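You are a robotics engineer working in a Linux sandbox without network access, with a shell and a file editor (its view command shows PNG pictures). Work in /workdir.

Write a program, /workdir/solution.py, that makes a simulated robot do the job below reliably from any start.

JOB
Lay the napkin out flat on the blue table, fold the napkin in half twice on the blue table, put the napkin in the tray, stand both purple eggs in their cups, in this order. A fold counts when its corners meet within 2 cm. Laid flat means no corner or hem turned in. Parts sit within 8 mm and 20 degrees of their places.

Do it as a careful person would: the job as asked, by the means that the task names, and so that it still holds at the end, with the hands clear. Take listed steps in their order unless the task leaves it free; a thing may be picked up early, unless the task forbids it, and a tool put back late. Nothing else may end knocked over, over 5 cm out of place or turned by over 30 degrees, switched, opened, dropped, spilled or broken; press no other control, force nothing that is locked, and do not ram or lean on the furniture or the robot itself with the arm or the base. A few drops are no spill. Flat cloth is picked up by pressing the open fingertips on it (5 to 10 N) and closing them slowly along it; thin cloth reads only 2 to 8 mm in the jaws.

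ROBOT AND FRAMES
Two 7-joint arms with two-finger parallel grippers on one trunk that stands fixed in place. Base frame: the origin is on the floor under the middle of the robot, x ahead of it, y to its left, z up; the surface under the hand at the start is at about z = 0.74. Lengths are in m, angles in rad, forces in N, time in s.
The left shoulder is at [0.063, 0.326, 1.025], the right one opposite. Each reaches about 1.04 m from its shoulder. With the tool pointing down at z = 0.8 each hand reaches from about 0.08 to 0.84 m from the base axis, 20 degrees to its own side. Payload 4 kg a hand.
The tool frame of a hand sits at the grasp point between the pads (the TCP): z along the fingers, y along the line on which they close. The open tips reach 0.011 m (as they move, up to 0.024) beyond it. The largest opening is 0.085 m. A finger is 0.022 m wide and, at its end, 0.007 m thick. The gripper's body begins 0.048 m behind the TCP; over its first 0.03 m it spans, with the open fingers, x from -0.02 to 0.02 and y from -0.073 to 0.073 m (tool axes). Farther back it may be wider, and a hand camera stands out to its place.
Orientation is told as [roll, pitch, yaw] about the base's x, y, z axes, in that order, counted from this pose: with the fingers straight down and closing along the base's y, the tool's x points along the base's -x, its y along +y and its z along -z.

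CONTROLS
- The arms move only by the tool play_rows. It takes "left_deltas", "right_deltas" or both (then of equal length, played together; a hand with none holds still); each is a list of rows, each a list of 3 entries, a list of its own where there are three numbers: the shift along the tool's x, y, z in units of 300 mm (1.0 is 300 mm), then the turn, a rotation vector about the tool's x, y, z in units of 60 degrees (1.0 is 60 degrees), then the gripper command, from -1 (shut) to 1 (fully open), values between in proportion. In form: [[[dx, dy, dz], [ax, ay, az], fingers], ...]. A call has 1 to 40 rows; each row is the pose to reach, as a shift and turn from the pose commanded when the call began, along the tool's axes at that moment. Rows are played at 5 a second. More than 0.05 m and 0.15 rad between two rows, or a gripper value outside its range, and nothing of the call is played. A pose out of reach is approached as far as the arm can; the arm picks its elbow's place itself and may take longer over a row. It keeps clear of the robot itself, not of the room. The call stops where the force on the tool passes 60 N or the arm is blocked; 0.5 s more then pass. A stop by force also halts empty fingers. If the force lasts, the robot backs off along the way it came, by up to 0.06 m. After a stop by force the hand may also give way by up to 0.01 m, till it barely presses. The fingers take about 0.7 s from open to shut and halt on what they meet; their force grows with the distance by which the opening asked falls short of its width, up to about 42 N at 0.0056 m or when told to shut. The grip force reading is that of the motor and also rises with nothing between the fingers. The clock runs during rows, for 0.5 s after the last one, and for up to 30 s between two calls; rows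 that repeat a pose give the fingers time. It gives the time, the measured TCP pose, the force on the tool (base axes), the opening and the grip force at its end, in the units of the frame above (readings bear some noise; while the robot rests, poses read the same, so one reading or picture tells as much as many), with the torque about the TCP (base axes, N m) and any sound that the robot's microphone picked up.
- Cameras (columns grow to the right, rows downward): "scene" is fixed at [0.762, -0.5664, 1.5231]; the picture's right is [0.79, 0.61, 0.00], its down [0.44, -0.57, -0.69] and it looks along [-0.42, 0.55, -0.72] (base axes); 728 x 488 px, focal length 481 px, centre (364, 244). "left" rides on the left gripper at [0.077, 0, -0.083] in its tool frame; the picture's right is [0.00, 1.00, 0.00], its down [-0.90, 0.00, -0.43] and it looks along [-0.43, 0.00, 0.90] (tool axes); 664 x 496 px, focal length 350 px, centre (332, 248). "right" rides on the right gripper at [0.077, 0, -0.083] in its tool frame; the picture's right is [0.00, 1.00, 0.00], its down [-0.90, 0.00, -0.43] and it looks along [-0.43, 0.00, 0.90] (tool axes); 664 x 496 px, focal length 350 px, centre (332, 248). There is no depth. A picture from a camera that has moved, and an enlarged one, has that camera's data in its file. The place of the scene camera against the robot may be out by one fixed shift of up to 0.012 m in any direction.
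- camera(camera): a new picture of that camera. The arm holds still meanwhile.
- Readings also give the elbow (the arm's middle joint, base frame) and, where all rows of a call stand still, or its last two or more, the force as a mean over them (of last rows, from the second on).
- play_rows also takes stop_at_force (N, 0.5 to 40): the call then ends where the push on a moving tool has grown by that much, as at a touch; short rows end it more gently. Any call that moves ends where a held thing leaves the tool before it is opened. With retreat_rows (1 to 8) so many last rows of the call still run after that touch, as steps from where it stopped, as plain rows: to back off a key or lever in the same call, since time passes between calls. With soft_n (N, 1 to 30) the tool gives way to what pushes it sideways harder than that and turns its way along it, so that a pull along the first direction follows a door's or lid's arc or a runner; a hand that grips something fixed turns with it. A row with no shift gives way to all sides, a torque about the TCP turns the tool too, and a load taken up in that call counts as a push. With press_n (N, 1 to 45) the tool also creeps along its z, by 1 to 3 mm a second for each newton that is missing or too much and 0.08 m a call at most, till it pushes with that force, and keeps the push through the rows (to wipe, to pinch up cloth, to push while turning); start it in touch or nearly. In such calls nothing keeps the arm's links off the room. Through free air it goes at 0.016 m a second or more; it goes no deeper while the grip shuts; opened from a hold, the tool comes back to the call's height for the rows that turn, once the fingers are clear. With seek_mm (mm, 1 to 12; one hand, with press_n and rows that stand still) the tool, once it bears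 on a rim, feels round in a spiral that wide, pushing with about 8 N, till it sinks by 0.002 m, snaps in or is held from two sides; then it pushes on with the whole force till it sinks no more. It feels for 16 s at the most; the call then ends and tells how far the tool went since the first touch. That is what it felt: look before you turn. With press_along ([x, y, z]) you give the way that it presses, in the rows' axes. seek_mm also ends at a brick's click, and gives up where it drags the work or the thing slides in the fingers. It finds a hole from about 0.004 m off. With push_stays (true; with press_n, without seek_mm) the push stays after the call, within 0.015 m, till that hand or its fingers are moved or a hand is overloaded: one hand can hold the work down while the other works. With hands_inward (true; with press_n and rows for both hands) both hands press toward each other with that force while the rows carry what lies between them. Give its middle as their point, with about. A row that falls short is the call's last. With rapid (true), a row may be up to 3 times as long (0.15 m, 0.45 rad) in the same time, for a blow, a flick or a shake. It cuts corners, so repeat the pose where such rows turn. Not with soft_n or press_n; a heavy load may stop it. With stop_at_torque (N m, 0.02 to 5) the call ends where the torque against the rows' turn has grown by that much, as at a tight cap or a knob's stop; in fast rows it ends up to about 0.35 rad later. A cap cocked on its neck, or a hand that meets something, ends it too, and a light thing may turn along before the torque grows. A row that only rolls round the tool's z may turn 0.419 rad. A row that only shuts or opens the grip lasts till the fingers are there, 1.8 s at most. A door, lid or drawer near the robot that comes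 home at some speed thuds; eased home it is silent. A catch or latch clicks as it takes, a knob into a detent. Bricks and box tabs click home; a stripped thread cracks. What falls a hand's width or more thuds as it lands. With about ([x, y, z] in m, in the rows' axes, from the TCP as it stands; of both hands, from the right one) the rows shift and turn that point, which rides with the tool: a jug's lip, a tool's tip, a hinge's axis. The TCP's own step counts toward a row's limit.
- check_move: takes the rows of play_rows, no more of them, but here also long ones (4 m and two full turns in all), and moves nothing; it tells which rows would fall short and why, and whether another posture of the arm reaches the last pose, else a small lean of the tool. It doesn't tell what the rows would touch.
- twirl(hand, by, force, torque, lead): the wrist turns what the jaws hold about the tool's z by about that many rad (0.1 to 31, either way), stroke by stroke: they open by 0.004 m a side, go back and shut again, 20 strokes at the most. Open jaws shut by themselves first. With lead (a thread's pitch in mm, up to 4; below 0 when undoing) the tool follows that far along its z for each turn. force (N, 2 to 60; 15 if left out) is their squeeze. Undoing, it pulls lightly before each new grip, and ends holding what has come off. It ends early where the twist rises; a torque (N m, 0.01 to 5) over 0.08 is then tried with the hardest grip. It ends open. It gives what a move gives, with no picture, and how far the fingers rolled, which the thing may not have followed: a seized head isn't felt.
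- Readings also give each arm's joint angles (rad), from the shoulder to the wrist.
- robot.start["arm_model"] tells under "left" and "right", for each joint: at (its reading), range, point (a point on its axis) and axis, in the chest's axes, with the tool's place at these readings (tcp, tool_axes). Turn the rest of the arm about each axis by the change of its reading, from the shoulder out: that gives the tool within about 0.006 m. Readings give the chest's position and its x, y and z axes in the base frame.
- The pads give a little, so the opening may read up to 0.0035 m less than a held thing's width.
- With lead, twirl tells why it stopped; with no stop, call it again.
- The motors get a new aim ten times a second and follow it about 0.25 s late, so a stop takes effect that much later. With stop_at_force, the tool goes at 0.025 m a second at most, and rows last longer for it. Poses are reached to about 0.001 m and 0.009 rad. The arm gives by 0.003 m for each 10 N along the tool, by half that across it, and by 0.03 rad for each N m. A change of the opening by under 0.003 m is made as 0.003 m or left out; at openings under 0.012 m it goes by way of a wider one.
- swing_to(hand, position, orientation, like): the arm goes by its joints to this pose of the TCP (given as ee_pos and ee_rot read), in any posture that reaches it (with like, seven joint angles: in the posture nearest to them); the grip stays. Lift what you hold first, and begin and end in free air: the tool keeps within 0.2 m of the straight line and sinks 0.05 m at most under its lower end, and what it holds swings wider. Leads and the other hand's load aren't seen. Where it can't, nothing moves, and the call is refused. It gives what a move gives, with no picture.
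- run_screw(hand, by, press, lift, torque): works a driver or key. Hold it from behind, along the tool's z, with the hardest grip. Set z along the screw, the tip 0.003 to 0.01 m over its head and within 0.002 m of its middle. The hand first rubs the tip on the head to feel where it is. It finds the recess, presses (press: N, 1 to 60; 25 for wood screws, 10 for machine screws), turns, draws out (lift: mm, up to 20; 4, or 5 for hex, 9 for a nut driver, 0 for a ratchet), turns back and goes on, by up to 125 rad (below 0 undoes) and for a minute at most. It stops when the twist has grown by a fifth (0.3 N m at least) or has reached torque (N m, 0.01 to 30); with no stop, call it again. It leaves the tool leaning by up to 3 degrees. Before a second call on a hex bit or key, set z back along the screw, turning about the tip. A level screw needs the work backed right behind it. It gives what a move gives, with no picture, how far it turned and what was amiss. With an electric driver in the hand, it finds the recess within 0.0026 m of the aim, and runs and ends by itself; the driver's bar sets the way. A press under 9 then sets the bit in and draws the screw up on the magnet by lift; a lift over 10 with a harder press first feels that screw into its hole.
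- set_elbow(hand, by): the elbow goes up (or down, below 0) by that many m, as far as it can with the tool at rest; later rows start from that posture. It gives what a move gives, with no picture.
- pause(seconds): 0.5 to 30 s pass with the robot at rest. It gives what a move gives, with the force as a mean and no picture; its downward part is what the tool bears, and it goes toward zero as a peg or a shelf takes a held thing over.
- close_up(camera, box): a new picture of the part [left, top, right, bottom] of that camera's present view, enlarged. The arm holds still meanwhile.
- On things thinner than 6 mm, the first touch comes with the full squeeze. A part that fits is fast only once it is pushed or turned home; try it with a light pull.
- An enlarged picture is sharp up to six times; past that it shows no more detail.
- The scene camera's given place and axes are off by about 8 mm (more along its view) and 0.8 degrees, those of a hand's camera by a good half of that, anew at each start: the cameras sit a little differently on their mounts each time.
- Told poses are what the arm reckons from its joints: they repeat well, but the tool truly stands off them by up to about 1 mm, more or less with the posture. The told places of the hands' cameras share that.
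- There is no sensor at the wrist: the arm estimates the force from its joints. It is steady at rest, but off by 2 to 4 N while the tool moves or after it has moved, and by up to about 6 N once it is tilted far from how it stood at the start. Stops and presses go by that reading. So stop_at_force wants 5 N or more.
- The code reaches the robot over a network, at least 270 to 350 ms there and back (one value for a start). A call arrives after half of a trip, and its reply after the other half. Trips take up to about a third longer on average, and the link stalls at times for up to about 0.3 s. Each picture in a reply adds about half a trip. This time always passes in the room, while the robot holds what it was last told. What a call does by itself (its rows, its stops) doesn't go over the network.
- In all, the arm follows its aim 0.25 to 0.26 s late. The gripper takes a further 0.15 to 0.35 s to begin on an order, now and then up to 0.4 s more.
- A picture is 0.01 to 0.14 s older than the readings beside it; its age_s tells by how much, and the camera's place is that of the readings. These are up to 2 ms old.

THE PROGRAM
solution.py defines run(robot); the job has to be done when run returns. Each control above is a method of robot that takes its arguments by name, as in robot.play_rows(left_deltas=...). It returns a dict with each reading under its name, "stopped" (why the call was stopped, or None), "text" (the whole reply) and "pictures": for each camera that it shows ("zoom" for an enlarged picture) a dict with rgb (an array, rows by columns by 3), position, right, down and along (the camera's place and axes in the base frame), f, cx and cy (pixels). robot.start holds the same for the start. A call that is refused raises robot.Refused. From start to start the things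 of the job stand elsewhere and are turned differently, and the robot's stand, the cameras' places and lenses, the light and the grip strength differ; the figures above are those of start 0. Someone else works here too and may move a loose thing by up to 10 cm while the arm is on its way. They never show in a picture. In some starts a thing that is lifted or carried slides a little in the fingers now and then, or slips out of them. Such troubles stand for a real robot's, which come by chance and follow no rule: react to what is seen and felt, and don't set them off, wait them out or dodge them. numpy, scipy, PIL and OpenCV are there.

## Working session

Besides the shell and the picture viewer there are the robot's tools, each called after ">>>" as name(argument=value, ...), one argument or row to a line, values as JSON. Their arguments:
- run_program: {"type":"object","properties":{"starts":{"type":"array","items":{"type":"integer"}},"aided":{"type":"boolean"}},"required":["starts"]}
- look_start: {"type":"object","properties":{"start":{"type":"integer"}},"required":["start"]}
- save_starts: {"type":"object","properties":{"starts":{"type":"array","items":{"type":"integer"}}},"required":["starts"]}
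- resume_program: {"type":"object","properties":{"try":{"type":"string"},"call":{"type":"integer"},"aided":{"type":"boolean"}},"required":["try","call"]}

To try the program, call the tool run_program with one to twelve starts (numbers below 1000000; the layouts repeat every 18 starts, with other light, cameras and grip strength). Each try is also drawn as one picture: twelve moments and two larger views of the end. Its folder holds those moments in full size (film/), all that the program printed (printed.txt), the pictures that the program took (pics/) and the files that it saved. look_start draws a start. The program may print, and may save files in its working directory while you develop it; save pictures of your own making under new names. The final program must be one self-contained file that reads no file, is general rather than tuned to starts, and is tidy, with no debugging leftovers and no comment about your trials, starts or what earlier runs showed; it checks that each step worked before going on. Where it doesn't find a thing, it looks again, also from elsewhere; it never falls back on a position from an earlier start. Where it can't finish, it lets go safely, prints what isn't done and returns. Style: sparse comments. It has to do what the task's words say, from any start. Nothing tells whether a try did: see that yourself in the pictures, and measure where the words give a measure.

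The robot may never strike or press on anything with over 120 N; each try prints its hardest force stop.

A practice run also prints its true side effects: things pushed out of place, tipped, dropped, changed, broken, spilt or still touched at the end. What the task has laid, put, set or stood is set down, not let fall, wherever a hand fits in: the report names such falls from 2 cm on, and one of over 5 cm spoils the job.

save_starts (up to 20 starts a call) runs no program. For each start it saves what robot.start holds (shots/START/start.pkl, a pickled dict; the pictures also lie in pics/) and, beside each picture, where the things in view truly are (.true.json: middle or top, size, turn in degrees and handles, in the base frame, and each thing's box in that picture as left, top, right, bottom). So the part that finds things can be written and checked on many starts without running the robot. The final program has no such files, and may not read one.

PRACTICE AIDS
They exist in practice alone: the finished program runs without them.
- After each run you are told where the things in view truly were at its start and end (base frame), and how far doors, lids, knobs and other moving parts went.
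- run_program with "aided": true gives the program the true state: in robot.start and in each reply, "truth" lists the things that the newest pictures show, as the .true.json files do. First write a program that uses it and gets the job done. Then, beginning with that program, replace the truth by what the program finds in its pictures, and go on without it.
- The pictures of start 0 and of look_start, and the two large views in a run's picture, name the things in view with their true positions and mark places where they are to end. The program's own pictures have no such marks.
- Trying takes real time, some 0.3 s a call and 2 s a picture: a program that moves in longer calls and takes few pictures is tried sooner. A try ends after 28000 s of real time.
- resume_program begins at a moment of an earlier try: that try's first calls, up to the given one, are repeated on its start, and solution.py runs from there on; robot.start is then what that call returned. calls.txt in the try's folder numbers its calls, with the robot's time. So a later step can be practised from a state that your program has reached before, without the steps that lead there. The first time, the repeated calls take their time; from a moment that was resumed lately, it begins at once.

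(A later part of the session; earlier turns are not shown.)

>>> run_program(
  starts=[20,26,27,28,29,30,33,36,37,39,22,25],
  aided=true,
)

```text
start 20: the program ran to its end; ended at 386 s after 138 calls; force stops 0; side effects: none; picture: runs/081_start20/film.png
truly, at the start (base frame, m): napkin middle [0.42, 0.152, 0.759], its own corners [[0.364, 0.134, 0.741], [0.317, 0.146, 0.758], [0.375, 0.243, 0.741], [0.597, 0.137, 0.741]], 29% lying open; blue table top [0.547, 0.248, 0.74], turned 90.0 degrees; breakfast tray top [0.402, -0.23, 0.745], turned -90.0 degrees; purple egg middle [0.417, -0.407, 0.775], turned 88.0 degrees; purple egg middle [0.484, -0.41, 0.775], turned 88.0 degrees; double egg cup middle [0.525, -0.23, 0.76], turned 90.0 degrees; tray middle [0.402, -0.23, 0.75], turned -90.0 degrees; drying stand middle [0.451, -0.408, 0.747], turned 178.0 degrees; green iced cake middle [0.367, 0.45, 0.752], turned -175.0 degrees
truly, at the end (base frame, m): napkin middle [0.401, -0.224, 0.748], its own corners [[0.331, -0.122, 0.751], [0.338, -0.122, 0.748], [0.338, -0.117, 0.746], [0.369, -0.241, 0.748]], 26% lying open; blue table top [0.547, 0.248, 0.74], turned 90.0 degrees; breakfast tray top [0.402, -0.23, 0.745], turned -90.0 degrees; purple egg middle [0.417, -0.407, 0.775], turned 88.0 degrees; purple egg middle [0.484, -0.41, 0.775], turned 88.0 degrees; green iced cake middle [0.367, 0.45, 0.752], turned -175.0 degrees; pink cake box right side middle [0.4, 0.542, 0.741], turned to 0.0 degrees (shut 90.0, open 0.0); pink cake box right back ear middle [0.488, 0.542, 0.741], turned to 0.0 degrees (shut 90.0, open 0.0); pink cake box right front ear middle [0.31, 0.542, 0.741], turned to -0.0 degrees (shut 90.0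, open 0.0); pink cake box middle [0.4, 0.65, 0.741], turned -90.0 degrees; pink cake box right lid wing middle [0.574, 0.552, 0.741], turned to 0.0 degrees (shut 90.0, open 0.0); pink cake box back wall middle [0.488, 0.65, 0.741], turned to -0.0 degrees (shut 90.0, open 0.0); pink cake box front wall middle [0.312, 0.65, 0.741], turned to -0.0 degrees (shut 90.0, open 0.0); pink cake box wall top middle [0.287, 0.65, 0.741], turned to -0.0 degrees (shut 90.0, open 0.0); pink cake box lid middle [0.571, 0.65, 0.741], turned to -0.0 degrees (shut 90.0, open 0.0); pink cake box inner wall middle [0.262, 0.65, 0.741], turned to 0.0 degrees (shut 90.0, open 0.0)
truly, parts that move: pink cake box right back ear turns from 90 (shut) to 0 (open) degrees: 0 at the start, 0 to 0 on the way, 0 at the end; pink cake box right side turns from 90 (shut) to 0 (open) degrees: 0 at the start, 0 to 0 on the way, 0 at the end; pink cake box right front ear turns from 90 (shut) to 0 (open) degrees: -0 at the start, -0 to -0 on the way, -0 at the end; pink cake box right lid wing turns from 90 (shut) to 0 (open) degrees: 0 at the start, 0 to 0 on the way, 0 at the end; pink cake box back wall turns from 90 (shut) to 0 (open) degrees: -0 at the start, -0 to -0 on the way, -0 at the end; pink cake box front wall turns from 90 (shut) to 0 (open) degrees: -0 at the start, -0 to -0 on the way, -0 at the end; pink cake box wall top turns from 90 (shut) to 0 (open) degrees: -0 at the start, -0 to -0 on the way, -0 at the end; pink cake box lid flap turns from 90 (shut) to 0 (open) degrees: 0 at the start, 0 to 0 on the way, 0 at the end

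start 26: the program ran to its end; ended at 423 s after 155 calls; force stops 0; side effects: none; picture: runs/081_start26/film.png
truly, at the start (base frame, m): napkin middle [0.644, 0.104, 0.758], its own corners [[0.614, 0.079, 0.741], [0.556, 0.111, 0.785], [0.623, 0.203, 0.741], [0.796, 0.065, 0.741]], 34% lying open; blue table top [0.647, 0.198, 0.74], turned 90.0 degrees; breakfast tray top [0.502, -0.28, 0.745], turned -90.0 degrees; purple egg middle [0.443, -0.467, 0.775], turned 90.0 degrees; purple egg middle [0.778, -0.415, 0.761], turned 90.0 degrees; green iced cake middle [0.467, 0.4, 0.752], turned -175.0 degrees; drying stand middle [0.477, -0.467, 0.747], turned -180.0 degrees
truly, at the end (base frame, m): napkin middle [0.508, -0.286, 0.75], its own corners [[0.434, -0.196, 0.746], [0.435, -0.202, 0.747], [0.451, -0.219, 0.748], [0.421, -0.209, 0.749]], 25% lying open; blue table top [0.647, 0.198, 0.74], turned 90.0 degrees; breakfast tray top [0.502, -0.28, 0.745], turned -90.0 degrees; purple egg middle [0.443, -0.467, 0.775], turned 90.0 degrees; purple egg middle [0.778, -0.415, 0.761], turned 90.0 degrees; green iced cake middle [0.467, 0.4, 0.752], turned -175.0 degrees; pink cake box right front ear middle [0.41, 0.492, 0.741], turned to -0.0 degrees (shut 90.0, open 0.0); pink cake box right side middle [0.5, 0.492, 0.741], turned to 0.0 degrees (shut 90.0, open 0.0); pink cake box front wall middle [0.412, 0.6, 0.741], turned to -0.0 degrees (shut 90.0, open 0.0); pink cake box wall top middle [0.387, 0.6, 0.741], turned to -0.0 degrees (shut 90.0, open 0.0); pink cake box inner wall middle [0.362, 0.6, 0.741], turned to 0.0 degrees (shut 90.0, open 0.0); pink cake box middle [0.5, 0.6, 0.741], turned -90.0 degrees; pink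 cake box right back ear middle [0.588, 0.492, 0.741], turned to 0.0 degrees (shut 90.0, open 0.0); pink cake box back wall middle [0.588, 0.6, 0.741], turned to -0.0 degrees (shut 90.0, open 0.0); pink cake box left front ear middle [0.41, 0.708, 0.741], turned to -0.0 degrees (shut 90.0, open 0.0); pink cake box right lid wing middle [0.674, 0.502, 0.741], turned to 0.0 degrees (shut 90.0, open 0.0)
truly, parts that move: pink cake box right front ear turns from 90 (shut) to 0 (open) degrees: -0 at the start, -0 to -0 on the way, -0 at the end; pink cake box right side turns from 90 (shut) to 0 (open) degrees: 0 at the start, 0 to 0 on the way, 0 at the end; pink cake box right back ear turns from 90 (shut) to 0 (open) degrees: 0 at the start, 0 to 0 on the way, 0 at the end; pink cake box right lid wing turns from 90 (shut) to 0 (open) degrees: 0 at the start, 0 to 0 on the way, 0 at the end; pink cake box back wall turns from 90 (shut) to 0 (open) degrees: -0 at the start, -0 to -0 on the way, -0 at the end; pink cake box lid turns from 90 (shut) to 0 (open) degrees: -0 at the start, -0 to -0 on the way, -0 at the end; pink cake box lid flap turns from 90 (shut) to 0 (open) degrees: 0 at the start, 0 to 0 on the way, 0 at the end; pink cake box front wall turns from 90 (shut) to 0 (open) degrees: -0 at the start, -0 to -0 on the way, -0 at the end

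start 27: the program ran to its end; ended at 269 s after 93 calls; force stops 0; side effects: none; picture: runs/081_start27/film.png
truly, at the start (base frame, m): napkin middle [0.484, 0.236, 0.755], its own corners [[0.448, 0.221, 0.741], [0.393, 0.289, 0.745], [0.506, 0.329, 0.741], [0.594, 0.114, 0.741]], 32% lying open; blue table top [0.547, 0.398, 0.74], turned 90.0 degrees; breakfast tray top [0.402, -0.08, 0.745], turned -90.0 degrees; purple egg middle [0.264, -0.277, 0.761], turned 26.0 degrees; purple egg middle [0.595, -0.292, 0.761], turned 42.0 degrees; double egg cup middle [0.525, -0.08, 0.76], turned 90.0 degrees; tray middle [0.402, -0.08, 0.75], turned -90.0 degrees; green iced cake middle [0.367, 0.6, 0.752], turned -175.0 degrees; drying stand middle [0.437, -0.265, 0.747], turned -180.0 degrees; pink cake box right back ear middle [0.488, 0.692, 0.741], turned to 0.0 degrees (shut 90.0, open 0.0); pink cake box right lid wing middle [0.574, 0.702, 0.741], turned to 0.0 degrees (shut 90.0, open 0.0); pink cake box right side middle [0.4, 0.692, 0.741], turned to 0.0 degrees (shut 90.0, open 0.0); pink cake box right front ear middle [0.31, 0.692, 0.741], turned to -0.0 degrees (shut 90.0, open 0.0); pink cake box lid middle [0.572, 0.8, 0.741], turned to -0.0 degrees (shut 90.0, open 0.0); pink cake box back wall middle [0.489, 0.8, 0.741], turned to -0.0 degrees (shut 90.0, open 0.0); pink cake box lid flap middle [0.65, 0.8, 0.741], turned to 0.0 degrees (shut 90.0, open 0.0)
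truly, at the end (base frame, m): napkin middle [0.4, -0.079, 0.749], its own corners [[0.339, 0.026, 0.748], [0.343, 0.021, 0.747], [0.343, 0.027, 0.746], [0.339, 0.02, 0.751]], 25% lying open; blue table top [0.547, 0.398, 0.74], turned 90.0 degrees; breakfast tray top [0.402, -0.08, 0.745], turned -90.0 degrees; purple egg middle [0.264, -0.277, 0.761], turned 26.0 degrees; purple egg middle [0.595, -0.292, 0.761], turned 42.0 degrees; green iced cake middle [0.367, 0.6, 0.752], turned -175.0 degrees; pink cake box right side middle [0.4, 0.692, 0.741], turned to 0.0 degrees (shut 90.0, open 0.0); pink cake box right back ear middle [0.488, 0.692, 0.741], turned to 0.0 degrees (shut 90.0, open 0.0); pink cake box right front ear middle [0.31, 0.692, 0.741], turned to -0.0 degrees (shut 90.0, open 0.0); pink cake box middle [0.4, 0.8, 0.741], turned -90.0 degrees; pink cake box right lid wing middle [0.574, 0.702, 0.741], turned to 0.0 degrees (shut 90.0, open 0.0); pink cake box back wall middle [0.489, 0.8, 0.741], turned to -0.0 degrees (shut 90.0, open 0.0); pink cake box front wall middle [0.312, 0.8, 0.741], turned to -0.0 degrees (shut 90.0, open 0.0); pink cake box wall top middle [0.287, 0.8, 0.741], turned to -0.0 degrees (shut 90.0, open 0.0); pink cake box lid middle [0.572, 0.8, 0.741], turned to -0.0 degrees (shut 90.0, open 0.0); pink cake box inner wall middle [0.263, 0.8, 0.741], turned to 0.0 degrees (shut 90.0, open 0.0)
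truly, parts that move: pink cake box right back ear turns from 90 (shut) to 0 (open) degrees: 0 at the start, 0 to 0 on the way, 0 at the end; pink cake box right lid wing turns from 90 (shut) to 0 (open) degrees: 0 at the start, 0 to 0 on the way, 0 at the end; pink cake box right side turns from 90 (shut) to 0 (open) degrees: 0 at the start, 0 to 0 on the way, 0 at the end; pink cake box right front ear turns from 90 (shut) to 0 (open) degrees: -0 at the start, -0 to -0 on the way, -0 at the end; pink cake box lid turns from 90 (shut) to 0 (open) degrees: -0 at the start, -0 to -0 on the way, -0 at the end; pink cake box back wall turns from 90 (shut) to 0 (open) degrees: -0 at the start, -0 to -0 on the way, -0 at the end; pink cake box lid flap turns from 90 (shut) to 0 (open) degrees: 0 at the start, 0 to 0 on the way, 0 at the end; pink cake box front wall turns from 90 (shut) to 0 (open) degrees: -0 at the start, -0 to -0 on the way, -0 at the end

start 28: the program ran to its end; ended at 283 s after 104 calls; force stops 0; side effects: none; picture: runs/081_start28/film.png
truly, at the start (base frame, m): napkin middle [0.544, 0.262, 0.756], its own corners [[0.505, 0.252, 0.741], [0.444, 0.294, 0.748], [0.549, 0.363, 0.741], [0.69, 0.18, 0.743]], 33% lying open; blue table top [0.547, 0.348, 0.74], turned 90.0 degrees; breakfast tray top [0.402, -0.13, 0.745], turned -90.0 degrees; purple egg middle [0.353, -0.31, 0.775], turned 70.0 degrees; purple egg middle [0.65, -0.268, 0.761], turned 25.0 degrees; double egg cup middle [0.525, -0.13, 0.76], turned 90.0 degrees; tray middle [0.402, -0.13, 0.75], turned -90.0 degrees; drying stand middle [0.384, -0.322, 0.747], turned 160.0 degrees; green iced cake middle [0.367, 0.55, 0.752], turned -175.0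 degrees
truly, at the end (base frame, m): napkin middle [0.403, -0.124, 0.749], its own corners [[0.346, -0.02, 0.749], [0.346, -0.022, 0.748], [0.348, -0.019, 0.747], [0.338, -0.032, 0.75]], 25% lying open; blue table top [0.547, 0.348, 0.74], turned 90.0 degrees; breakfast tray top [0.402, -0.13, 0.745], turned -90.0 degrees; purple egg middle [0.353, -0.31, 0.775], turned 70.0 degrees; purple egg middle [0.65, -0.268, 0.761], turned 25.0 degrees; green iced cake middle [0.367, 0.55, 0.752], turned -175.0 degrees; pink cake box right side middle [0.4, 0.642, 0.741], turned to 0.0 degrees (shut 90.0, open 0.0); pink cake box right back ear middle [0.488, 0.642, 0.741], turned to 0.0 degrees (shut 90.0, open 0.0); pink cake box right front ear middle [0.31, 0.642, 0.741], turned to -0.0 degrees (shut 90.0, open 0.0); pink cake box middle [0.4, 0.75, 0.741], turned -90.0 degrees; pink cake box right lid wing middle [0.574, 0.652, 0.741], turned to 0.0 degrees (shut 90.0, open 0.0); pink cake box back wall middle [0.489, 0.75, 0.741], turned to -0.0 degrees (shut 90.0, open 0.0); pink cake box front wall middle [0.312, 0.75, 0.741], turned to -0.0 degrees (shut 90.0, open 0.0); pink cake box wall top middle [0.287, 0.75, 0.741], turned to -0.0 degrees (shut 90.0, open 0.0); pink cake box lid middle [0.572, 0.75, 0.741], turned to -0.0 degrees (shut 90.0, open 0.0); pink cake box inner wall middle [0.263, 0.75, 0.741], turned to 0.0 degrees (shut 90.0, open 0.0)
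truly, parts that move: pink cake box right back ear turns from 90 (shut) to 0 (open) degrees: 0 at the start, 0 to 0 on the way, 0 at the end; pink cake box right lid wing turns from 90 (shut) to 0 (open) degrees: 0 at the start, 0 to 0 on the way, 0 at the end; pink cake box right side turns from 90 (shut) to 0 (open) degrees: 0 at the start, 0 to 0 on the way, 0 at the end; pink cake box right front ear turns from 90 (shut) to 0 (open) degrees: -0 at the start, -0 to -0 on the way, -0 at the end; pink cake box lid turns from 90 (shut) to 0 (open) degrees: -0 at the start, -0 to -0 on the way, -0 at the end; pink cake box back wall turns from 90 (shut) to 0 (open) degrees: -0 at the start, -0 to -0 on the way, -0 at the end; pink cake box lid flap turns from 90 (shut) to 0 (open) degrees: 0 at the start, 0 to 0 on the way, 0 at the end; pink cake box front wall turns from 90 (shut) to 0 (open) degrees: -0 at the start, -0 to -0 on the way, -0 at the end

start 29: the program ran to its end; ended at 346 s after 129 calls; force stops 0; side effects: none; picture: runs/081_start29/film.png
truly, at the start (base frame, m): napkin middle [0.651, 0.239, 0.758], its own corners [[0.611, 0.213, 0.74], [0.546, 0.241, 0.747], [0.625, 0.327, 0.741], [0.813, 0.186, 0.741]], 35% lying open; breakfast tray top [0.502, -0.18, 0.745], turned -90.0 degrees; purple egg middle [0.714, -0.316, 0.761], turned 108.0 degrees; purple egg middle [0.354, -0.361, 0.761], turned -4.0 degrees; green iced cake middle [0.467, 0.5, 0.752], turned -175.0 degrees; drying stand middle [0.537, -0.365, 0.747], turned -180.0 degrees
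truly, at the end (base frame, m): napkin middle [0.502, -0.176, 0.749], its own corners [[0.42, -0.092, 0.755], [0.418, -0.088, 0.746], [0.421, -0.087, 0.746], [0.418, -0.091, 0.754]], 25% lying open; blue table top [0.647, 0.298, 0.74], turned 90.0 degrees; breakfast tray top [0.502, -0.18, 0.745], turned -90.0 degrees; purple egg middle [0.714, -0.316, 0.761], turned 108.0 degrees; purple egg middle [0.354, -0.361, 0.761], turned -4.0 degrees; green iced cake middle [0.467, 0.5, 0.752], turned -175.0 degrees; pink cake box right front ear middle [0.41, 0.592, 0.741], turned to -0.0 degrees (shut 90.0, open 0.0); pink cake box right side middle [0.5, 0.592, 0.741], turned to 0.0 degrees (shut 90.0, open 0.0); pink cake box front wall middle [0.412, 0.7, 0.741], turned to -0.0 degrees (shut 90.0, open 0.0); pink cake box wall top middle [0.387, 0.7, 0.741], turned to -0.0 degrees (shut 90.0, open 0.0); pink cake box inner wall middle [0.362, 0.7, 0.741], turned to 0.0 degrees (shut 90.0, open 0.0); pink cake box middle [0.5, 0.7, 0.741], turned -90.0 degrees; pink cake box right back ear middle [0.588, 0.592, 0.741], turned to 0.0 degrees (shut 90.0, open 0.0); pink cake box back wall middle [0.588, 0.7, 0.741], turned to -0.0 degrees (shut 90.0, open 0.0); pink cake box left front ear middle [0.41, 0.808, 0.741], turned to -0.0 degrees (shut 90.0, open 0.0); pink cake box right lid wing middle [0.674, 0.602, 0.741], turned to 0.0 degrees (shut 90.0, open 0.0)
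truly, parts that move: pink cake box right back ear turns from 90 (shut) to 0 (open) degrees: 0 at the start, 0 to 0 on the way, 0 at the end; pink cake box right lid wing turns from 90 (shut) to 0 (open) degrees: 0 at the start, 0 to 0 on the way, 0 at the end; pink cake box right side turns from 90 (shut) to 0 (open) degrees: 0 at the start, 0 to 0 on the way, 0 at the end; pink cake box right front ear turns from 90 (shut) to 0 (open) degrees: -0 at the start, -0 to -0 on the way, -0 at the end; pink cake box lid turns from 90 (shut) to 0 (open) degrees: -0 at the start, -0 to -0 on the way, -0 at the end; pink cake box back wall turns from 90 (shut) to 0 (open) degrees: -0 at the start, -0 to -0 on the way, -0 at the end; pink cake box lid flap turns from 90 (shut) to 0 (open) degrees: 0 at the start, 0 to 0 on the way, 0 at the end; pink cake box front wall turns from 90 (shut) to 0 (open) degrees: -0 at the start, -0 to -0 on the way, -0 at the end

start 30: the program ran to its end; ended at 351 s after 126 calls; force stops 0; side effects: none; picture: runs/081_start30/film.png
truly, at the start (base frame, m): napkin middle [0.517, 0.199, 0.758], its own corners [[0.492, 0.151, 0.741], [0.405, 0.19, 0.751], [0.485, 0.29, 0.74], [0.679, 0.183, 0.741]], 30% lying open; blue table top [0.547, 0.298, 0.74], turned 90.0 degrees; breakfast tray top [0.402, -0.18, 0.745], turned -90.0 degrees; purple egg middle [0.627, -0.377, 0.761], turned 65.0 degrees; purple egg middle [0.32, -0.406, 0.761], turned -14.0 degrees; double egg cup middle [0.525, -0.18, 0.76], turned 90.0 degrees; tray middle [0.402, -0.18, 0.75], turned -90.0 degrees; drying stand middle [0.437, -0.365, 0.747], turned -180.0 degrees; green iced cake middle [0.367, 0.5, 0.752], turned -175.0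 degrees; pink cake box right back ear middle [0.488, 0.592, 0.741], turned to 0.0 degrees (shut 90.0, open 0.0); pink cake box right side middle [0.4, 0.592, 0.741], turned to 0.0 degrees (shut 90.0, open 0.0); pink cake box right lid wing middle [0.574, 0.602, 0.741], turned to 0.0 degrees (shut 90.0, open 0.0)
truly, at the end (base frame, m): napkin middle [0.402, -0.173, 0.748], its own corners [[0.336, -0.071, 0.75], [0.327, -0.084, 0.75], [0.325, -0.083, 0.746], [0.338, -0.084, 0.754]], 25% lying open; blue table top [0.547, 0.298, 0.74], turned 90.0 degrees; breakfast tray top [0.402, -0.18, 0.745], turned -90.0 degrees; purple egg middle [0.627, -0.377, 0.761], turned 65.0 degrees; purple egg middle [0.32, -0.406, 0.761], turned -14.0 degrees; green iced cake middle [0.367, 0.5, 0.752], turned -175.0 degrees; pink cake box right side middle [0.4, 0.592, 0.741], turned to 0.0 degrees (shut 90.0, open 0.0); pink cake box right back ear middle [0.488, 0.592, 0.741], turned to 0.0 degrees (shut 90.0, open 0.0); pink cake box right front ear middle [0.31, 0.592, 0.741], turned to -0.0 degrees (shut 90.0, open 0.0); pink cake box right lid wing middle [0.574, 0.602, 0.741], turned to 0.0 degrees (shut 90.0, open 0.0); pink cake box lid middle [0.571, 0.7, 0.741], turned to -0.0 degrees (shut 90.0, open 0.0); pink cake box inner wall middle [0.262, 0.7, 0.741], turned to 0.0 degrees (shut 90.0, open 0.0); pink cake box lid flap middle [0.65, 0.7, 0.741], turned to 0.0 degrees (shut 90.0, open 0.0); leaflet middle [0.79, 0.7, 0.873], turned -90.0 degrees
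truly, parts that move: pink cake box right back ear turns from 90 (shut) to 0 (open) degrees: 0 at the start, 0 to 0 on the way, 0 at the end; pink cake box right side turns from 90 (shut) to 0 (open) degrees: 0 at the start, 0 to 0 on the way, 0 at the end; pink cake box right lid wing turns from 90 (shut) to 0 (open) degrees: 0 at the start, 0 to 0 on the way, 0 at the end; pink cake box right front ear turns from 90 (shut) to 0 (open) degrees: -0 at the start, -0 to -0 on the way, -0 at the end; pink cake box lid turns from 90 (shut) to 0 (open) degrees: -0 at the start, -0 to -0 on the way, -0 at the end; pink cake box lid flap turns from 90 (shut) to 0 (open) degrees: 0 at the start, 0 to 0 on the way, 0 at the end; pink cake box inner wall turns from 90 (shut) to 0 (open) degrees: 0 at the start, 0 to 0 on the way, 0 at the end

start 33: the program ran to its end; ended at 338 s after 115 calls; force stops 0; side effects: none; picture: runs/081_start33/film.png
truly, at the start (base frame, m): napkin middle [0.662, 0.328, 0.759], its own corners [[0.63, 0.313, 0.741], [0.563, 0.351, 0.741], [0.654, 0.423, 0.741], [0.798, 0.253, 0.741]], 28% lying open; blue table top [0.697, 0.398, 0.74], turned 90.0 degrees; breakfast tray top [0.552, -0.08, 0.745], turned -90.0 degrees; purple egg middle [0.423, -0.273, 0.761], turned 0.0 degrees; purple egg middle [0.777, -0.271, 0.761], turned 17.0 degrees; green iced cake middle [0.517, 0.6, 0.752], turned -175.0 degrees
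truly, at the end (base frame, m): napkin middle [0.562, -0.097, 0.749], its own corners [[0.462, -0.013, 0.748], [0.464, -0.046, 0.747], [0.463, -0.043, 0.746], [0.472, -0.072, 0.762]], 27% lying open; blue table top [0.697, 0.398, 0.74], turned 90.0 degrees; breakfast tray top [0.552, -0.08, 0.745], turned -90.0 degrees; purple egg middle [0.423, -0.273, 0.761], turned 0.0 degrees; purple egg middle [0.777, -0.271, 0.761], turned 17.0 degrees; pink cake box right front ear middle [0.46, 0.692, 0.741], turned to -0.0 degrees (shut 90.0, open 0.0); green iced cake middle [0.517, 0.6, 0.752], turned -175.0 degrees; pink cake box right side middle [0.55, 0.692, 0.741], turned to 0.0 degrees (shut 90.0, open 0.0); pink cake box inner wall middle [0.413, 0.8, 0.741], turned to 0.0 degrees (shut 90.0, open 0.0); pink cake box wall top middle [0.437, 0.8, 0.741], turned to -0.0 degrees (shut 90.0, open 0.0); pink cake box front wall middle [0.462, 0.8, 0.741], turned to -0.0 degrees (shut 90.0, open 0.0); pink cake box middle [0.55, 0.8, 0.741], turned -90.0 degrees; pink cake box right back ear middle [0.638, 0.692, 0.741], turned to 0.0 degrees (shut 90.0, open 0.0); pink cake box left front ear middle [0.46, 0.908, 0.741], turned to -0.0 degrees (shut 90.0, open 0.0); pink cake box back wall middle [0.639, 0.8, 0.741], turned to -0.0 degrees (shut 90.0, open 0.0); pink cake box left side middle [0.55, 0.908, 0.741], turned to 0.0 degrees (shut 90.0, open 0.0)
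truly, parts that move: pink cake box right back ear turns from 90 (shut) to 0 (open) degrees: 0 at the start, 0 to 0 on the way, 0 at the end; pink cake box right side turns from 90 (shut) to 0 (open) degrees: 0 at the start, 0 to 0 on the way, 0 at the end; pink cake box right lid wing turns from 90 (shut) to 0 (open) degrees: 0 at the start, 0 to 0 on the way, 0 at the end; pink cake box right front ear turns from 90 (shut) to 0 (open) degrees: -0 at the start, -0 to -0 on the way, -0 at the end; pink cake box back wall turns from 90 (shut) to 0 (open) degrees: -0 at the start, -0 to -0 on the way, -0 at the end; pink cake box lid turns from 90 (shut) to 0 (open) degrees: -0 at the start, -0 to -0 on the way, -0 at the end; pink cake box lid flap turns from 90 (shut) to 0 (open) degrees: 0 at the start, 0 to 0 on the way, 0 at the end; pink cake box wall top turns from 90 (shut) to 0 (open) degrees: -0 at the start, -0 to -0 on the way, -0 at the end

start 36: the program ran to its end; ended at 345 s after 125 calls; force stops 0; side effects: none; picture: runs/081_start36/film.png
truly, at the start (base frame, m): napkin middle [0.569, 0.157, 0.756], its own corners [[0.532, 0.149, 0.741], [0.465, 0.186, 0.754], [0.565, 0.277, 0.741], [0.7, 0.075, 0.741]], 31% lying open; blue table top [0.597, 0.298, 0.74], turned 90.0 degrees; breakfast tray top [0.452, -0.18, 0.745], turned -90.0 degrees; purple egg middle [0.382, -0.395, 0.775], turned 90.0 degrees; purple egg middle [0.45, -0.395, 0.775], turned 90.0 degrees; double egg cup middle [0.575, -0.18, 0.76], turned 90.0 degrees; tray middle [0.452, -0.18, 0.75], turned -90.0 degrees; drying stand middle [0.416, -0.395, 0.747], turned 180.0 degrees; green iced cake middle [0.417, 0.5, 0.752], turned -175.0 degrees
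truly, at the end (base frame, m): napkin middle [0.449, -0.183, 0.748], its own corners [[0.388, -0.066, 0.748], [0.384, -0.096, 0.747], [0.382, -0.095, 0.746], [0.389, -0.072, 0.749]], 27% lying open; blue table top [0.597, 0.298, 0.74], turned 90.0 degrees; breakfast tray top [0.451, -0.184, 0.745], turned -91.0 degrees; purple egg middle [0.382, -0.395, 0.775], turned 90.0 degrees; purple egg middle [0.45, -0.395, 0.775], turned 90.0 degrees; green iced cake middle [0.417, 0.5, 0.752], turned -175.0 degrees; pink cake box right side middle [0.45, 0.592, 0.741], turned to 0.0 degrees (shut 90.0, open 0.0); pink cake box right front ear middle [0.36, 0.592, 0.741], turned to -0.0 degrees (shut 90.0, open 0.0); pink cake box right back ear middle [0.538, 0.592, 0.741], turned to 0.0 degrees (shut 90.0, open 0.0); pink cake box middle [0.45, 0.7, 0.741], turned -90.0 degrees; pink cake box front wall middle [0.362, 0.7, 0.741], turned to -0.0 degrees (shut 90.0, open 0.0); pink cake box wall top middle [0.337, 0.7, 0.741], turned to -0.0 degrees (shut 90.0, open 0.0); pink cake box inner wall middle [0.312, 0.7, 0.741], turned to 0.0 degrees (shut 90.0, open 0.0); pink cake box back wall middle [0.538, 0.7, 0.741], turned to -0.0 degrees (shut 90.0, open 0.0); pink cake box right lid wing middle [0.624, 0.602, 0.741], turned to 0.0 degrees (shut 90.0, open 0.0); pink cake box lid middle [0.621, 0.7, 0.741], turned to -0.0 degrees (shut 90.0, open 0.0)
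truly, parts that move: pink cake box right side turns from 90 (shut) to 0 (open) degrees: 0 at the start, 0 to 0 on the way, 0 at the end; pink cake box right back ear turns from 90 (shut) to 0 (open) degrees: 0 at the start, 0 to 0 on the way, 0 at the end; pink cake box right lid wing turns from 90 (shut) to 0 (open) degrees: 0 at the start, 0 to 0 on the way, 0 at the end; pink cake box right front ear turns from 90 (shut) to 0 (open) degrees: -0 at the start, -0 to -0 on the way, -0 at the end; pink cake box back wall turns from 90 (shut) to 0 (open) degrees: -0 at the start, -0 to -0 on the way, -0 at the end; pink cake box lid turns from 90 (shut) to 0 (open) degrees: -0 at the start, -0 to -0 on the way, -0 at the end; pink cake box lid flap turns from 90 (shut) to 0 (open) degrees: 0 at the start, 0 to 0 on the way, 0 at the end; pink cake box left side turns from 90 (shut) to 0 (open) degrees: 0 at the start, 0 to 0 on the way, 0 at the end

start 37: the program ran to its end; ended at 278 s after 102 calls; force stops 0; side effects: none; picture: runs/081_start37/film.png
truly, at the start (base frame, m): napkin middle [0.592, 0.152, 0.757], its own corners [[0.576, 0.114, 0.741], [0.488, 0.175, 0.751], [0.522, 0.257, 0.741], [0.732, 0.102, 0.741]], 31% lying open; blue table top [0.597, 0.248, 0.74], turned 90.0 degrees; breakfast tray top [0.452, -0.23, 0.745], turned -90.0 degrees; purple egg middle [0.346, -0.41, 0.761], turned 173.0 degrees; purple egg middle [0.666, -0.392, 0.761], turned 59.0 degrees; drying stand middle [0.487, -0.415, 0.747], turned -180.0 degrees; green iced cake middle [0.417, 0.45, 0.752], turned -175.0 degrees
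truly, at the end (base frame, m): napkin middle [0.457, -0.23, 0.749], its own corners [[0.389, -0.128, 0.746], [0.384, -0.138, 0.747], [0.384, -0.136, 0.746], [0.39, -0.136, 0.748]], 24% lying open; blue table top [0.597, 0.248, 0.74], turned 90.0 degrees; breakfast tray top [0.452, -0.23, 0.745], turned -90.0 degrees; purple egg middle [0.346, -0.41, 0.761], turned 173.0 degrees; purple egg middle [0.666, -0.392, 0.761], turned 59.0 degrees; green iced cake middle [0.417, 0.45, 0.752], turned -175.0 degrees; pink cake box right side middle [0.45, 0.542, 0.741], turned to 0.0 degrees (shut 90.0, open 0.0); pink cake box right front ear middle [0.36, 0.542, 0.741], turned to -0.0 degrees (shut 90.0, open 0.0); pink cake box right back ear middle [0.538, 0.542, 0.741], turned to 0.0 degrees (shut 90.0, open 0.0); pink cake box middle [0.45, 0.65, 0.741], turned -90.0 degrees; pink cake box front wall middle [0.362, 0.65, 0.741], turned to -0.0 degrees (shut 90.0, open 0.0); pink cake box wall top middle [0.337, 0.65, 0.741], turned to -0.0 degrees (shut 90.0, open 0.0); pink cake box inner wall middle [0.312, 0.65, 0.741], turned to 0.0 degrees (shut 90.0, open 0.0); pink cake box back wall middle [0.538, 0.65, 0.741], turned to -0.0 degrees (shut 90.0, open 0.0); pink cake box right lid wing middle [0.624, 0.552, 0.741], turned to 0.0 degrees (shut 90.0, open 0.0); pink cake box lid middle [0.621, 0.65, 0.741], turned to -0.0 degrees (shut 90.0, open 0.0)
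truly, parts that move: pink cake box right side turns from 90 (shut) to 0 (open) degrees: 0 at the start, 0 to 0 on the way, 0 at the end; pink cake box right back ear turns from 90 (shut) to 0 (open) degrees: 0 at the start, 0 to 0 on the way, 0 at the end; pink cake box right front ear turns from 90 (shut) to 0 (open) degrees: -0 at the start, -0 to -0 on the way, -0 at the end; pink cake box right lid wing turns from 90 (shut) to 0 (open) degrees: 0 at the start, 0 to 0 on the way, 0 at the end; pink cake box back wall turns from 90 (shut) to 0 (open) degrees: -0 at the start, -0 to -0 on the way, -0 at the end; pink cake box lid turns from 90 (shut) to 0 (open) degrees: -0 at the start, -0 to -0 on the way, -0 at the end; pink cake box front wall turns from 90 (shut) to 0 (open) degrees: -0 at the start, -0 to -0 on the way, -0 at the end; pink cake box lid flap turns from 90 (shut) to 0 (open) degrees: 0 at the start, 0 to 0 on the way, 0 at the end

start 39: the program ran to its end; ended at 271 s after 94 calls; force stops 0; side effects: none; picture: runs/081_start39/film.png
truly, at the start (base frame, m): napkin middle [0.646, 0.212, 0.756], its own corners [[0.609, 0.199, 0.741], [0.552, 0.261, 0.751], [0.631, 0.321, 0.741], [0.769, 0.108, 0.742]], 32% lying open; blue table top [0.697, 0.348, 0.74], turned 90.0 degrees; breakfast tray top [0.552, -0.13, 0.745], turned -90.0 degrees; purple egg middle [0.442, -0.31, 0.761], turned -150.0 degrees; purple egg middle [0.77, -0.296, 0.761], turned 133.0 degrees
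truly, at the end (base frame, m): napkin middle [0.552, -0.134, 0.747], its own corners [[0.453, -0.068, 0.748], [0.452, -0.068, 0.747], [0.453, -0.068, 0.746], [0.451, -0.073, 0.752]], 26% lying open; blue table top [0.697, 0.348, 0.74], turned 90.0 degrees; breakfast tray top [0.552, -0.13, 0.745], turned -90.0 degrees; purple egg middle [0.442, -0.31, 0.761], turned -150.0 degrees; purple egg middle [0.77, -0.296, 0.761], turned 133.0 degrees; green iced cake middle [0.517, 0.55, 0.752], turned -175.0 degrees; pink cake box right side middle [0.55, 0.642, 0.741], turned to 0.0 degrees (shut 90.0, open 0.0); pink cake box right back ear middle [0.638, 0.642, 0.741], turned to 0.0 degrees (shut 90.0, open 0.0); pink cake box right lid wing middle [0.724, 0.652, 0.741], turned to 0.0 degrees (shut 90.0, open 0.0); pink cake box lid middle [0.722, 0.75, 0.741], turned to -0.0 degrees (shut 90.0, open 0.0)
truly, parts that move: pink cake box right back ear turns from 90 (shut) to 0 (open) degrees: 0 at the start, 0 to 0 on the way, 0 at the end; pink cake box right side turns from 90 (shut) to 0 (open) degrees: 0 at the start, 0 to 0 on the way, 0 at the end; pink cake box right lid wing turns from 90 (shut) to 0 (open) degrees: 0 at the start, 0 to 0 on the way, 0 at the end; pink cake box right front ear turns from 90 (shut) to 0 (open) degrees: -0 at the start, -0 to -0 on the way, -0 at the end; pink cake box lid turns from 90 (shut) to 0 (open) degrees: -0 at the start, -0 to -0 on the way, -0 at the end; pink cake box lid flap turns from 90 (shut) to 0 (open) degrees: 0 at the start, 0 to 0 on the way, 0 at the end

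start 22: the program ran to its end; ended at 503 s after 185 calls; force stops 0; side effects: none; picture: runs/081_start22/film.png
truly, at the start (base frame, m): napkin middle [0.582, 0.205, 0.757], its own corners [[0.572, 0.151, 0.74], [0.495, 0.159, 0.745], [0.526, 0.286, 0.742], [0.756, 0.202, 0.743]], 34% lying open; blue table top [0.647, 0.248, 0.74], turned 90.0 degrees; breakfast tray top [0.502, -0.23, 0.745], turned -90.0 degrees; purple egg middle [0.716, -0.437, 0.761], turned 69.0 degrees; purple egg middle [0.542, -0.404, 0.775], turned 88.0 degrees; green iced cake middle [0.467, 0.45, 0.752], turned -175.0 degrees; drying stand middle [0.508, -0.403, 0.747], turned 178.0 degrees
truly, at the end (base frame, m): napkin middle [0.502, -0.224, 0.748], its own corners [[0.439, -0.12, 0.749], [0.441, -0.125, 0.751], [0.43, -0.129, 0.753], [0.439, -0.136, 0.762]], 26% lying open; blue table top [0.647, 0.248, 0.74], turned 90.0 degrees; breakfast tray top [0.502, -0.23, 0.745], turned -90.0 degrees; purple egg middle [0.716, -0.437, 0.761], turned 69.0 degrees; purple egg middle [0.542, -0.404, 0.775], turned 88.0 degrees; green iced cake middle [0.467, 0.45, 0.752], turned -175.0 degrees; pink cake box right front ear middle [0.41, 0.542, 0.741], turned to -0.0 degrees (shut 90.0, open 0.0); pink cake box right side middle [0.5, 0.542, 0.741], turned to 0.0 degrees (shut 90.0, open 0.0); pink cake box front wall middle [0.412, 0.65, 0.741], turned to -0.0 degrees (shut 90.0, open 0.0); pink cake box wall top middle [0.387, 0.65, 0.741], turned to -0.0 degrees (shut 90.0, open 0.0); pink cake box inner wall middle [0.362, 0.65, 0.741], turned to 0.0 degrees (shut 90.0, open 0.0); pink cake box middle [0.5, 0.65, 0.741], turned -90.0 degrees; pink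 cake box right back ear middle [0.588, 0.542, 0.741], turned to 0.0 degrees (shut 90.0, open 0.0); pink cake box back wall middle [0.588, 0.65, 0.741], turned to -0.0 degrees (shut 90.0, open 0.0); pink cake box left front ear middle [0.41, 0.758, 0.741], turned to -0.0 degrees (shut 90.0, open 0.0); pink cake box right lid wing middle [0.674, 0.552, 0.741], turned to 0.0 degrees (shut 90.0, open 0.0)
truly, parts that move: pink cake box right front ear turns from 90 (shut) to 0 (open) degrees: -0 at the start, -0 to -0 on the way, -0 at the end; pink cake box right side turns from 90 (shut) to 0 (open) degrees: 0 at the start, 0 to 0 on the way, 0 at the end; pink cake box right back ear turns from 90 (shut) to 0 (open) degrees: 0 at the start, 0 to 0 on the way, 0 at the end; pink cake box right lid wing turns from 90 (shut) to 0 (open) degrees: 0 at the start, 0 to 0 on the way, 0 at the end; pink cake box back wall turns from 90 (shut) to 0 (open) degrees: -0 at the start, -0 to -0 on the way, -0 at the end; pink cake box front wall turns from 90 (shut) to 0 (open) degrees: -0 at the start, -0 to -0 on the way, -0 at the end; pink cake box wall top turns from 90 (shut) to 0 (open) degrees: -0 at the start, -0 to -0 on the way, -0 at the end; pink cake box lid turns from 90 (shut) to 0 (open) degrees: -0 at the start, -0 to -0 on the way, -0 at the end

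start 25: the program ran to its end; ended at 278 s after 104 calls; force stops 0; side effects: none; picture: runs/081_start25/film.png
truly, at the start (base frame, m): napkin middle [0.612, 0.094, 0.756], its own corners [[0.587, 0.067, 0.741], [0.505, 0.114, 0.745], [0.572, 0.199, 0.743], [0.76, 0.044, 0.741]], 32% lying open; blue table top [0.647, 0.248, 0.74], turned 90.0 degrees; breakfast tray top [0.502, -0.23, 0.745], turned -90.0 degrees; purple egg middle [0.47, -0.421, 0.761], turned -141.0 degrees; purple egg middle [0.656, -0.428, 0.775], turned 85.0 degrees; tray middle [0.502, -0.23, 0.75], turned -90.0 degrees; double egg cup middle [0.625, -0.23, 0.76], turned 90.0 degrees; drying stand middle [0.622, -0.425, 0.747], turned 175.0 degrees; green iced cake middle [0.467, 0.45, 0.752], turned -175.0 degrees
truly, at the end (base frame, m): napkin middle [0.506, -0.23, 0.749], its own corners [[0.437, -0.129, 0.747], [0.428, -0.138, 0.747], [0.43, -0.134, 0.746], [0.429, -0.155, 0.749]], 25% lying open; blue table top [0.647, 0.248, 0.74], turned 90.0 degrees; breakfast tray top [0.502, -0.23, 0.745], turned -90.0 degrees; purple egg middle [0.47, -0.421, 0.761], turned -141.0 degrees; purple egg middle [0.656, -0.428, 0.775], turned 85.0 degrees; green iced cake middle [0.467, 0.45, 0.752], turned -175.0 degrees; pink cake box right front ear middle [0.41, 0.542, 0.741], turned to -0.0 degrees (shut 90.0, open 0.0); pink cake box right side middle [0.5, 0.542, 0.741], turned to 0.0 degrees (shut 90.0, open 0.0); pink cake box front wall middle [0.412, 0.65, 0.741], turned to -0.0 degrees (shut 90.0, open 0.0); pink cake box wall top middle [0.387, 0.65, 0.741], turned to -0.0 degrees (shut 90.0, open 0.0); pink cake box inner wall middle [0.362,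 0.65, 0.741], turned to 0.0 degrees (shut 90.0, open 0.0); pink cake box middle [0.5, 0.65, 0.741], turned -90.0 degrees; pink cake box right back ear middle [0.588, 0.542, 0.741], turned to 0.0 degrees (shut 90.0, open 0.0); pink cake box back wall middle [0.588, 0.65, 0.741], turned to -0.0 degrees (shut 90.0, open 0.0); pink cake box left front ear middle [0.41, 0.758, 0.741], turned to -0.0 degrees (shut 90.0, open 0.0); pink cake box right lid wing middle [0.674, 0.552, 0.741], turned to 0.0 degrees (shut 90.0, open 0.0)
truly, parts that move: pink cake box right front ear turns from 90 (shut) to 0 (open) degrees: -0 at the start, -0 to -0 on the way, -0 at the end; pink cake box right side turns from 90 (shut) to 0 (open) degrees: 0 at the start, 0 to 0 on the way, 0 at the end; pink cake box right back ear turns from 90 (shut) to 0 (open) degrees: 0 at the start, 0 to 0 on the way, 0 at the end; pink cake box right lid wing turns from 90 (shut) to 0 (open) degrees: 0 at the start, 0 to 0 on the way, 0 at the end; pink cake box back wall turns from 90 (shut) to 0 (open) degrees: -0 at the start, -0 to -0 on the way, -0 at the end; pink cake box lid turns from 90 (shut) to 0 (open) degrees: -0 at the start, -0 to -0 on the way, -0 at the end; pink cake box front wall turns from 90 (shut) to 0 (open) degrees: -0 at the start, -0 to -0 on the way, -0 at the end; pink cake box lid flap turns from 90 (shut) to 0 (open) degrees: 0 at the start, 0 to 0 on the way, 0 at the end
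```

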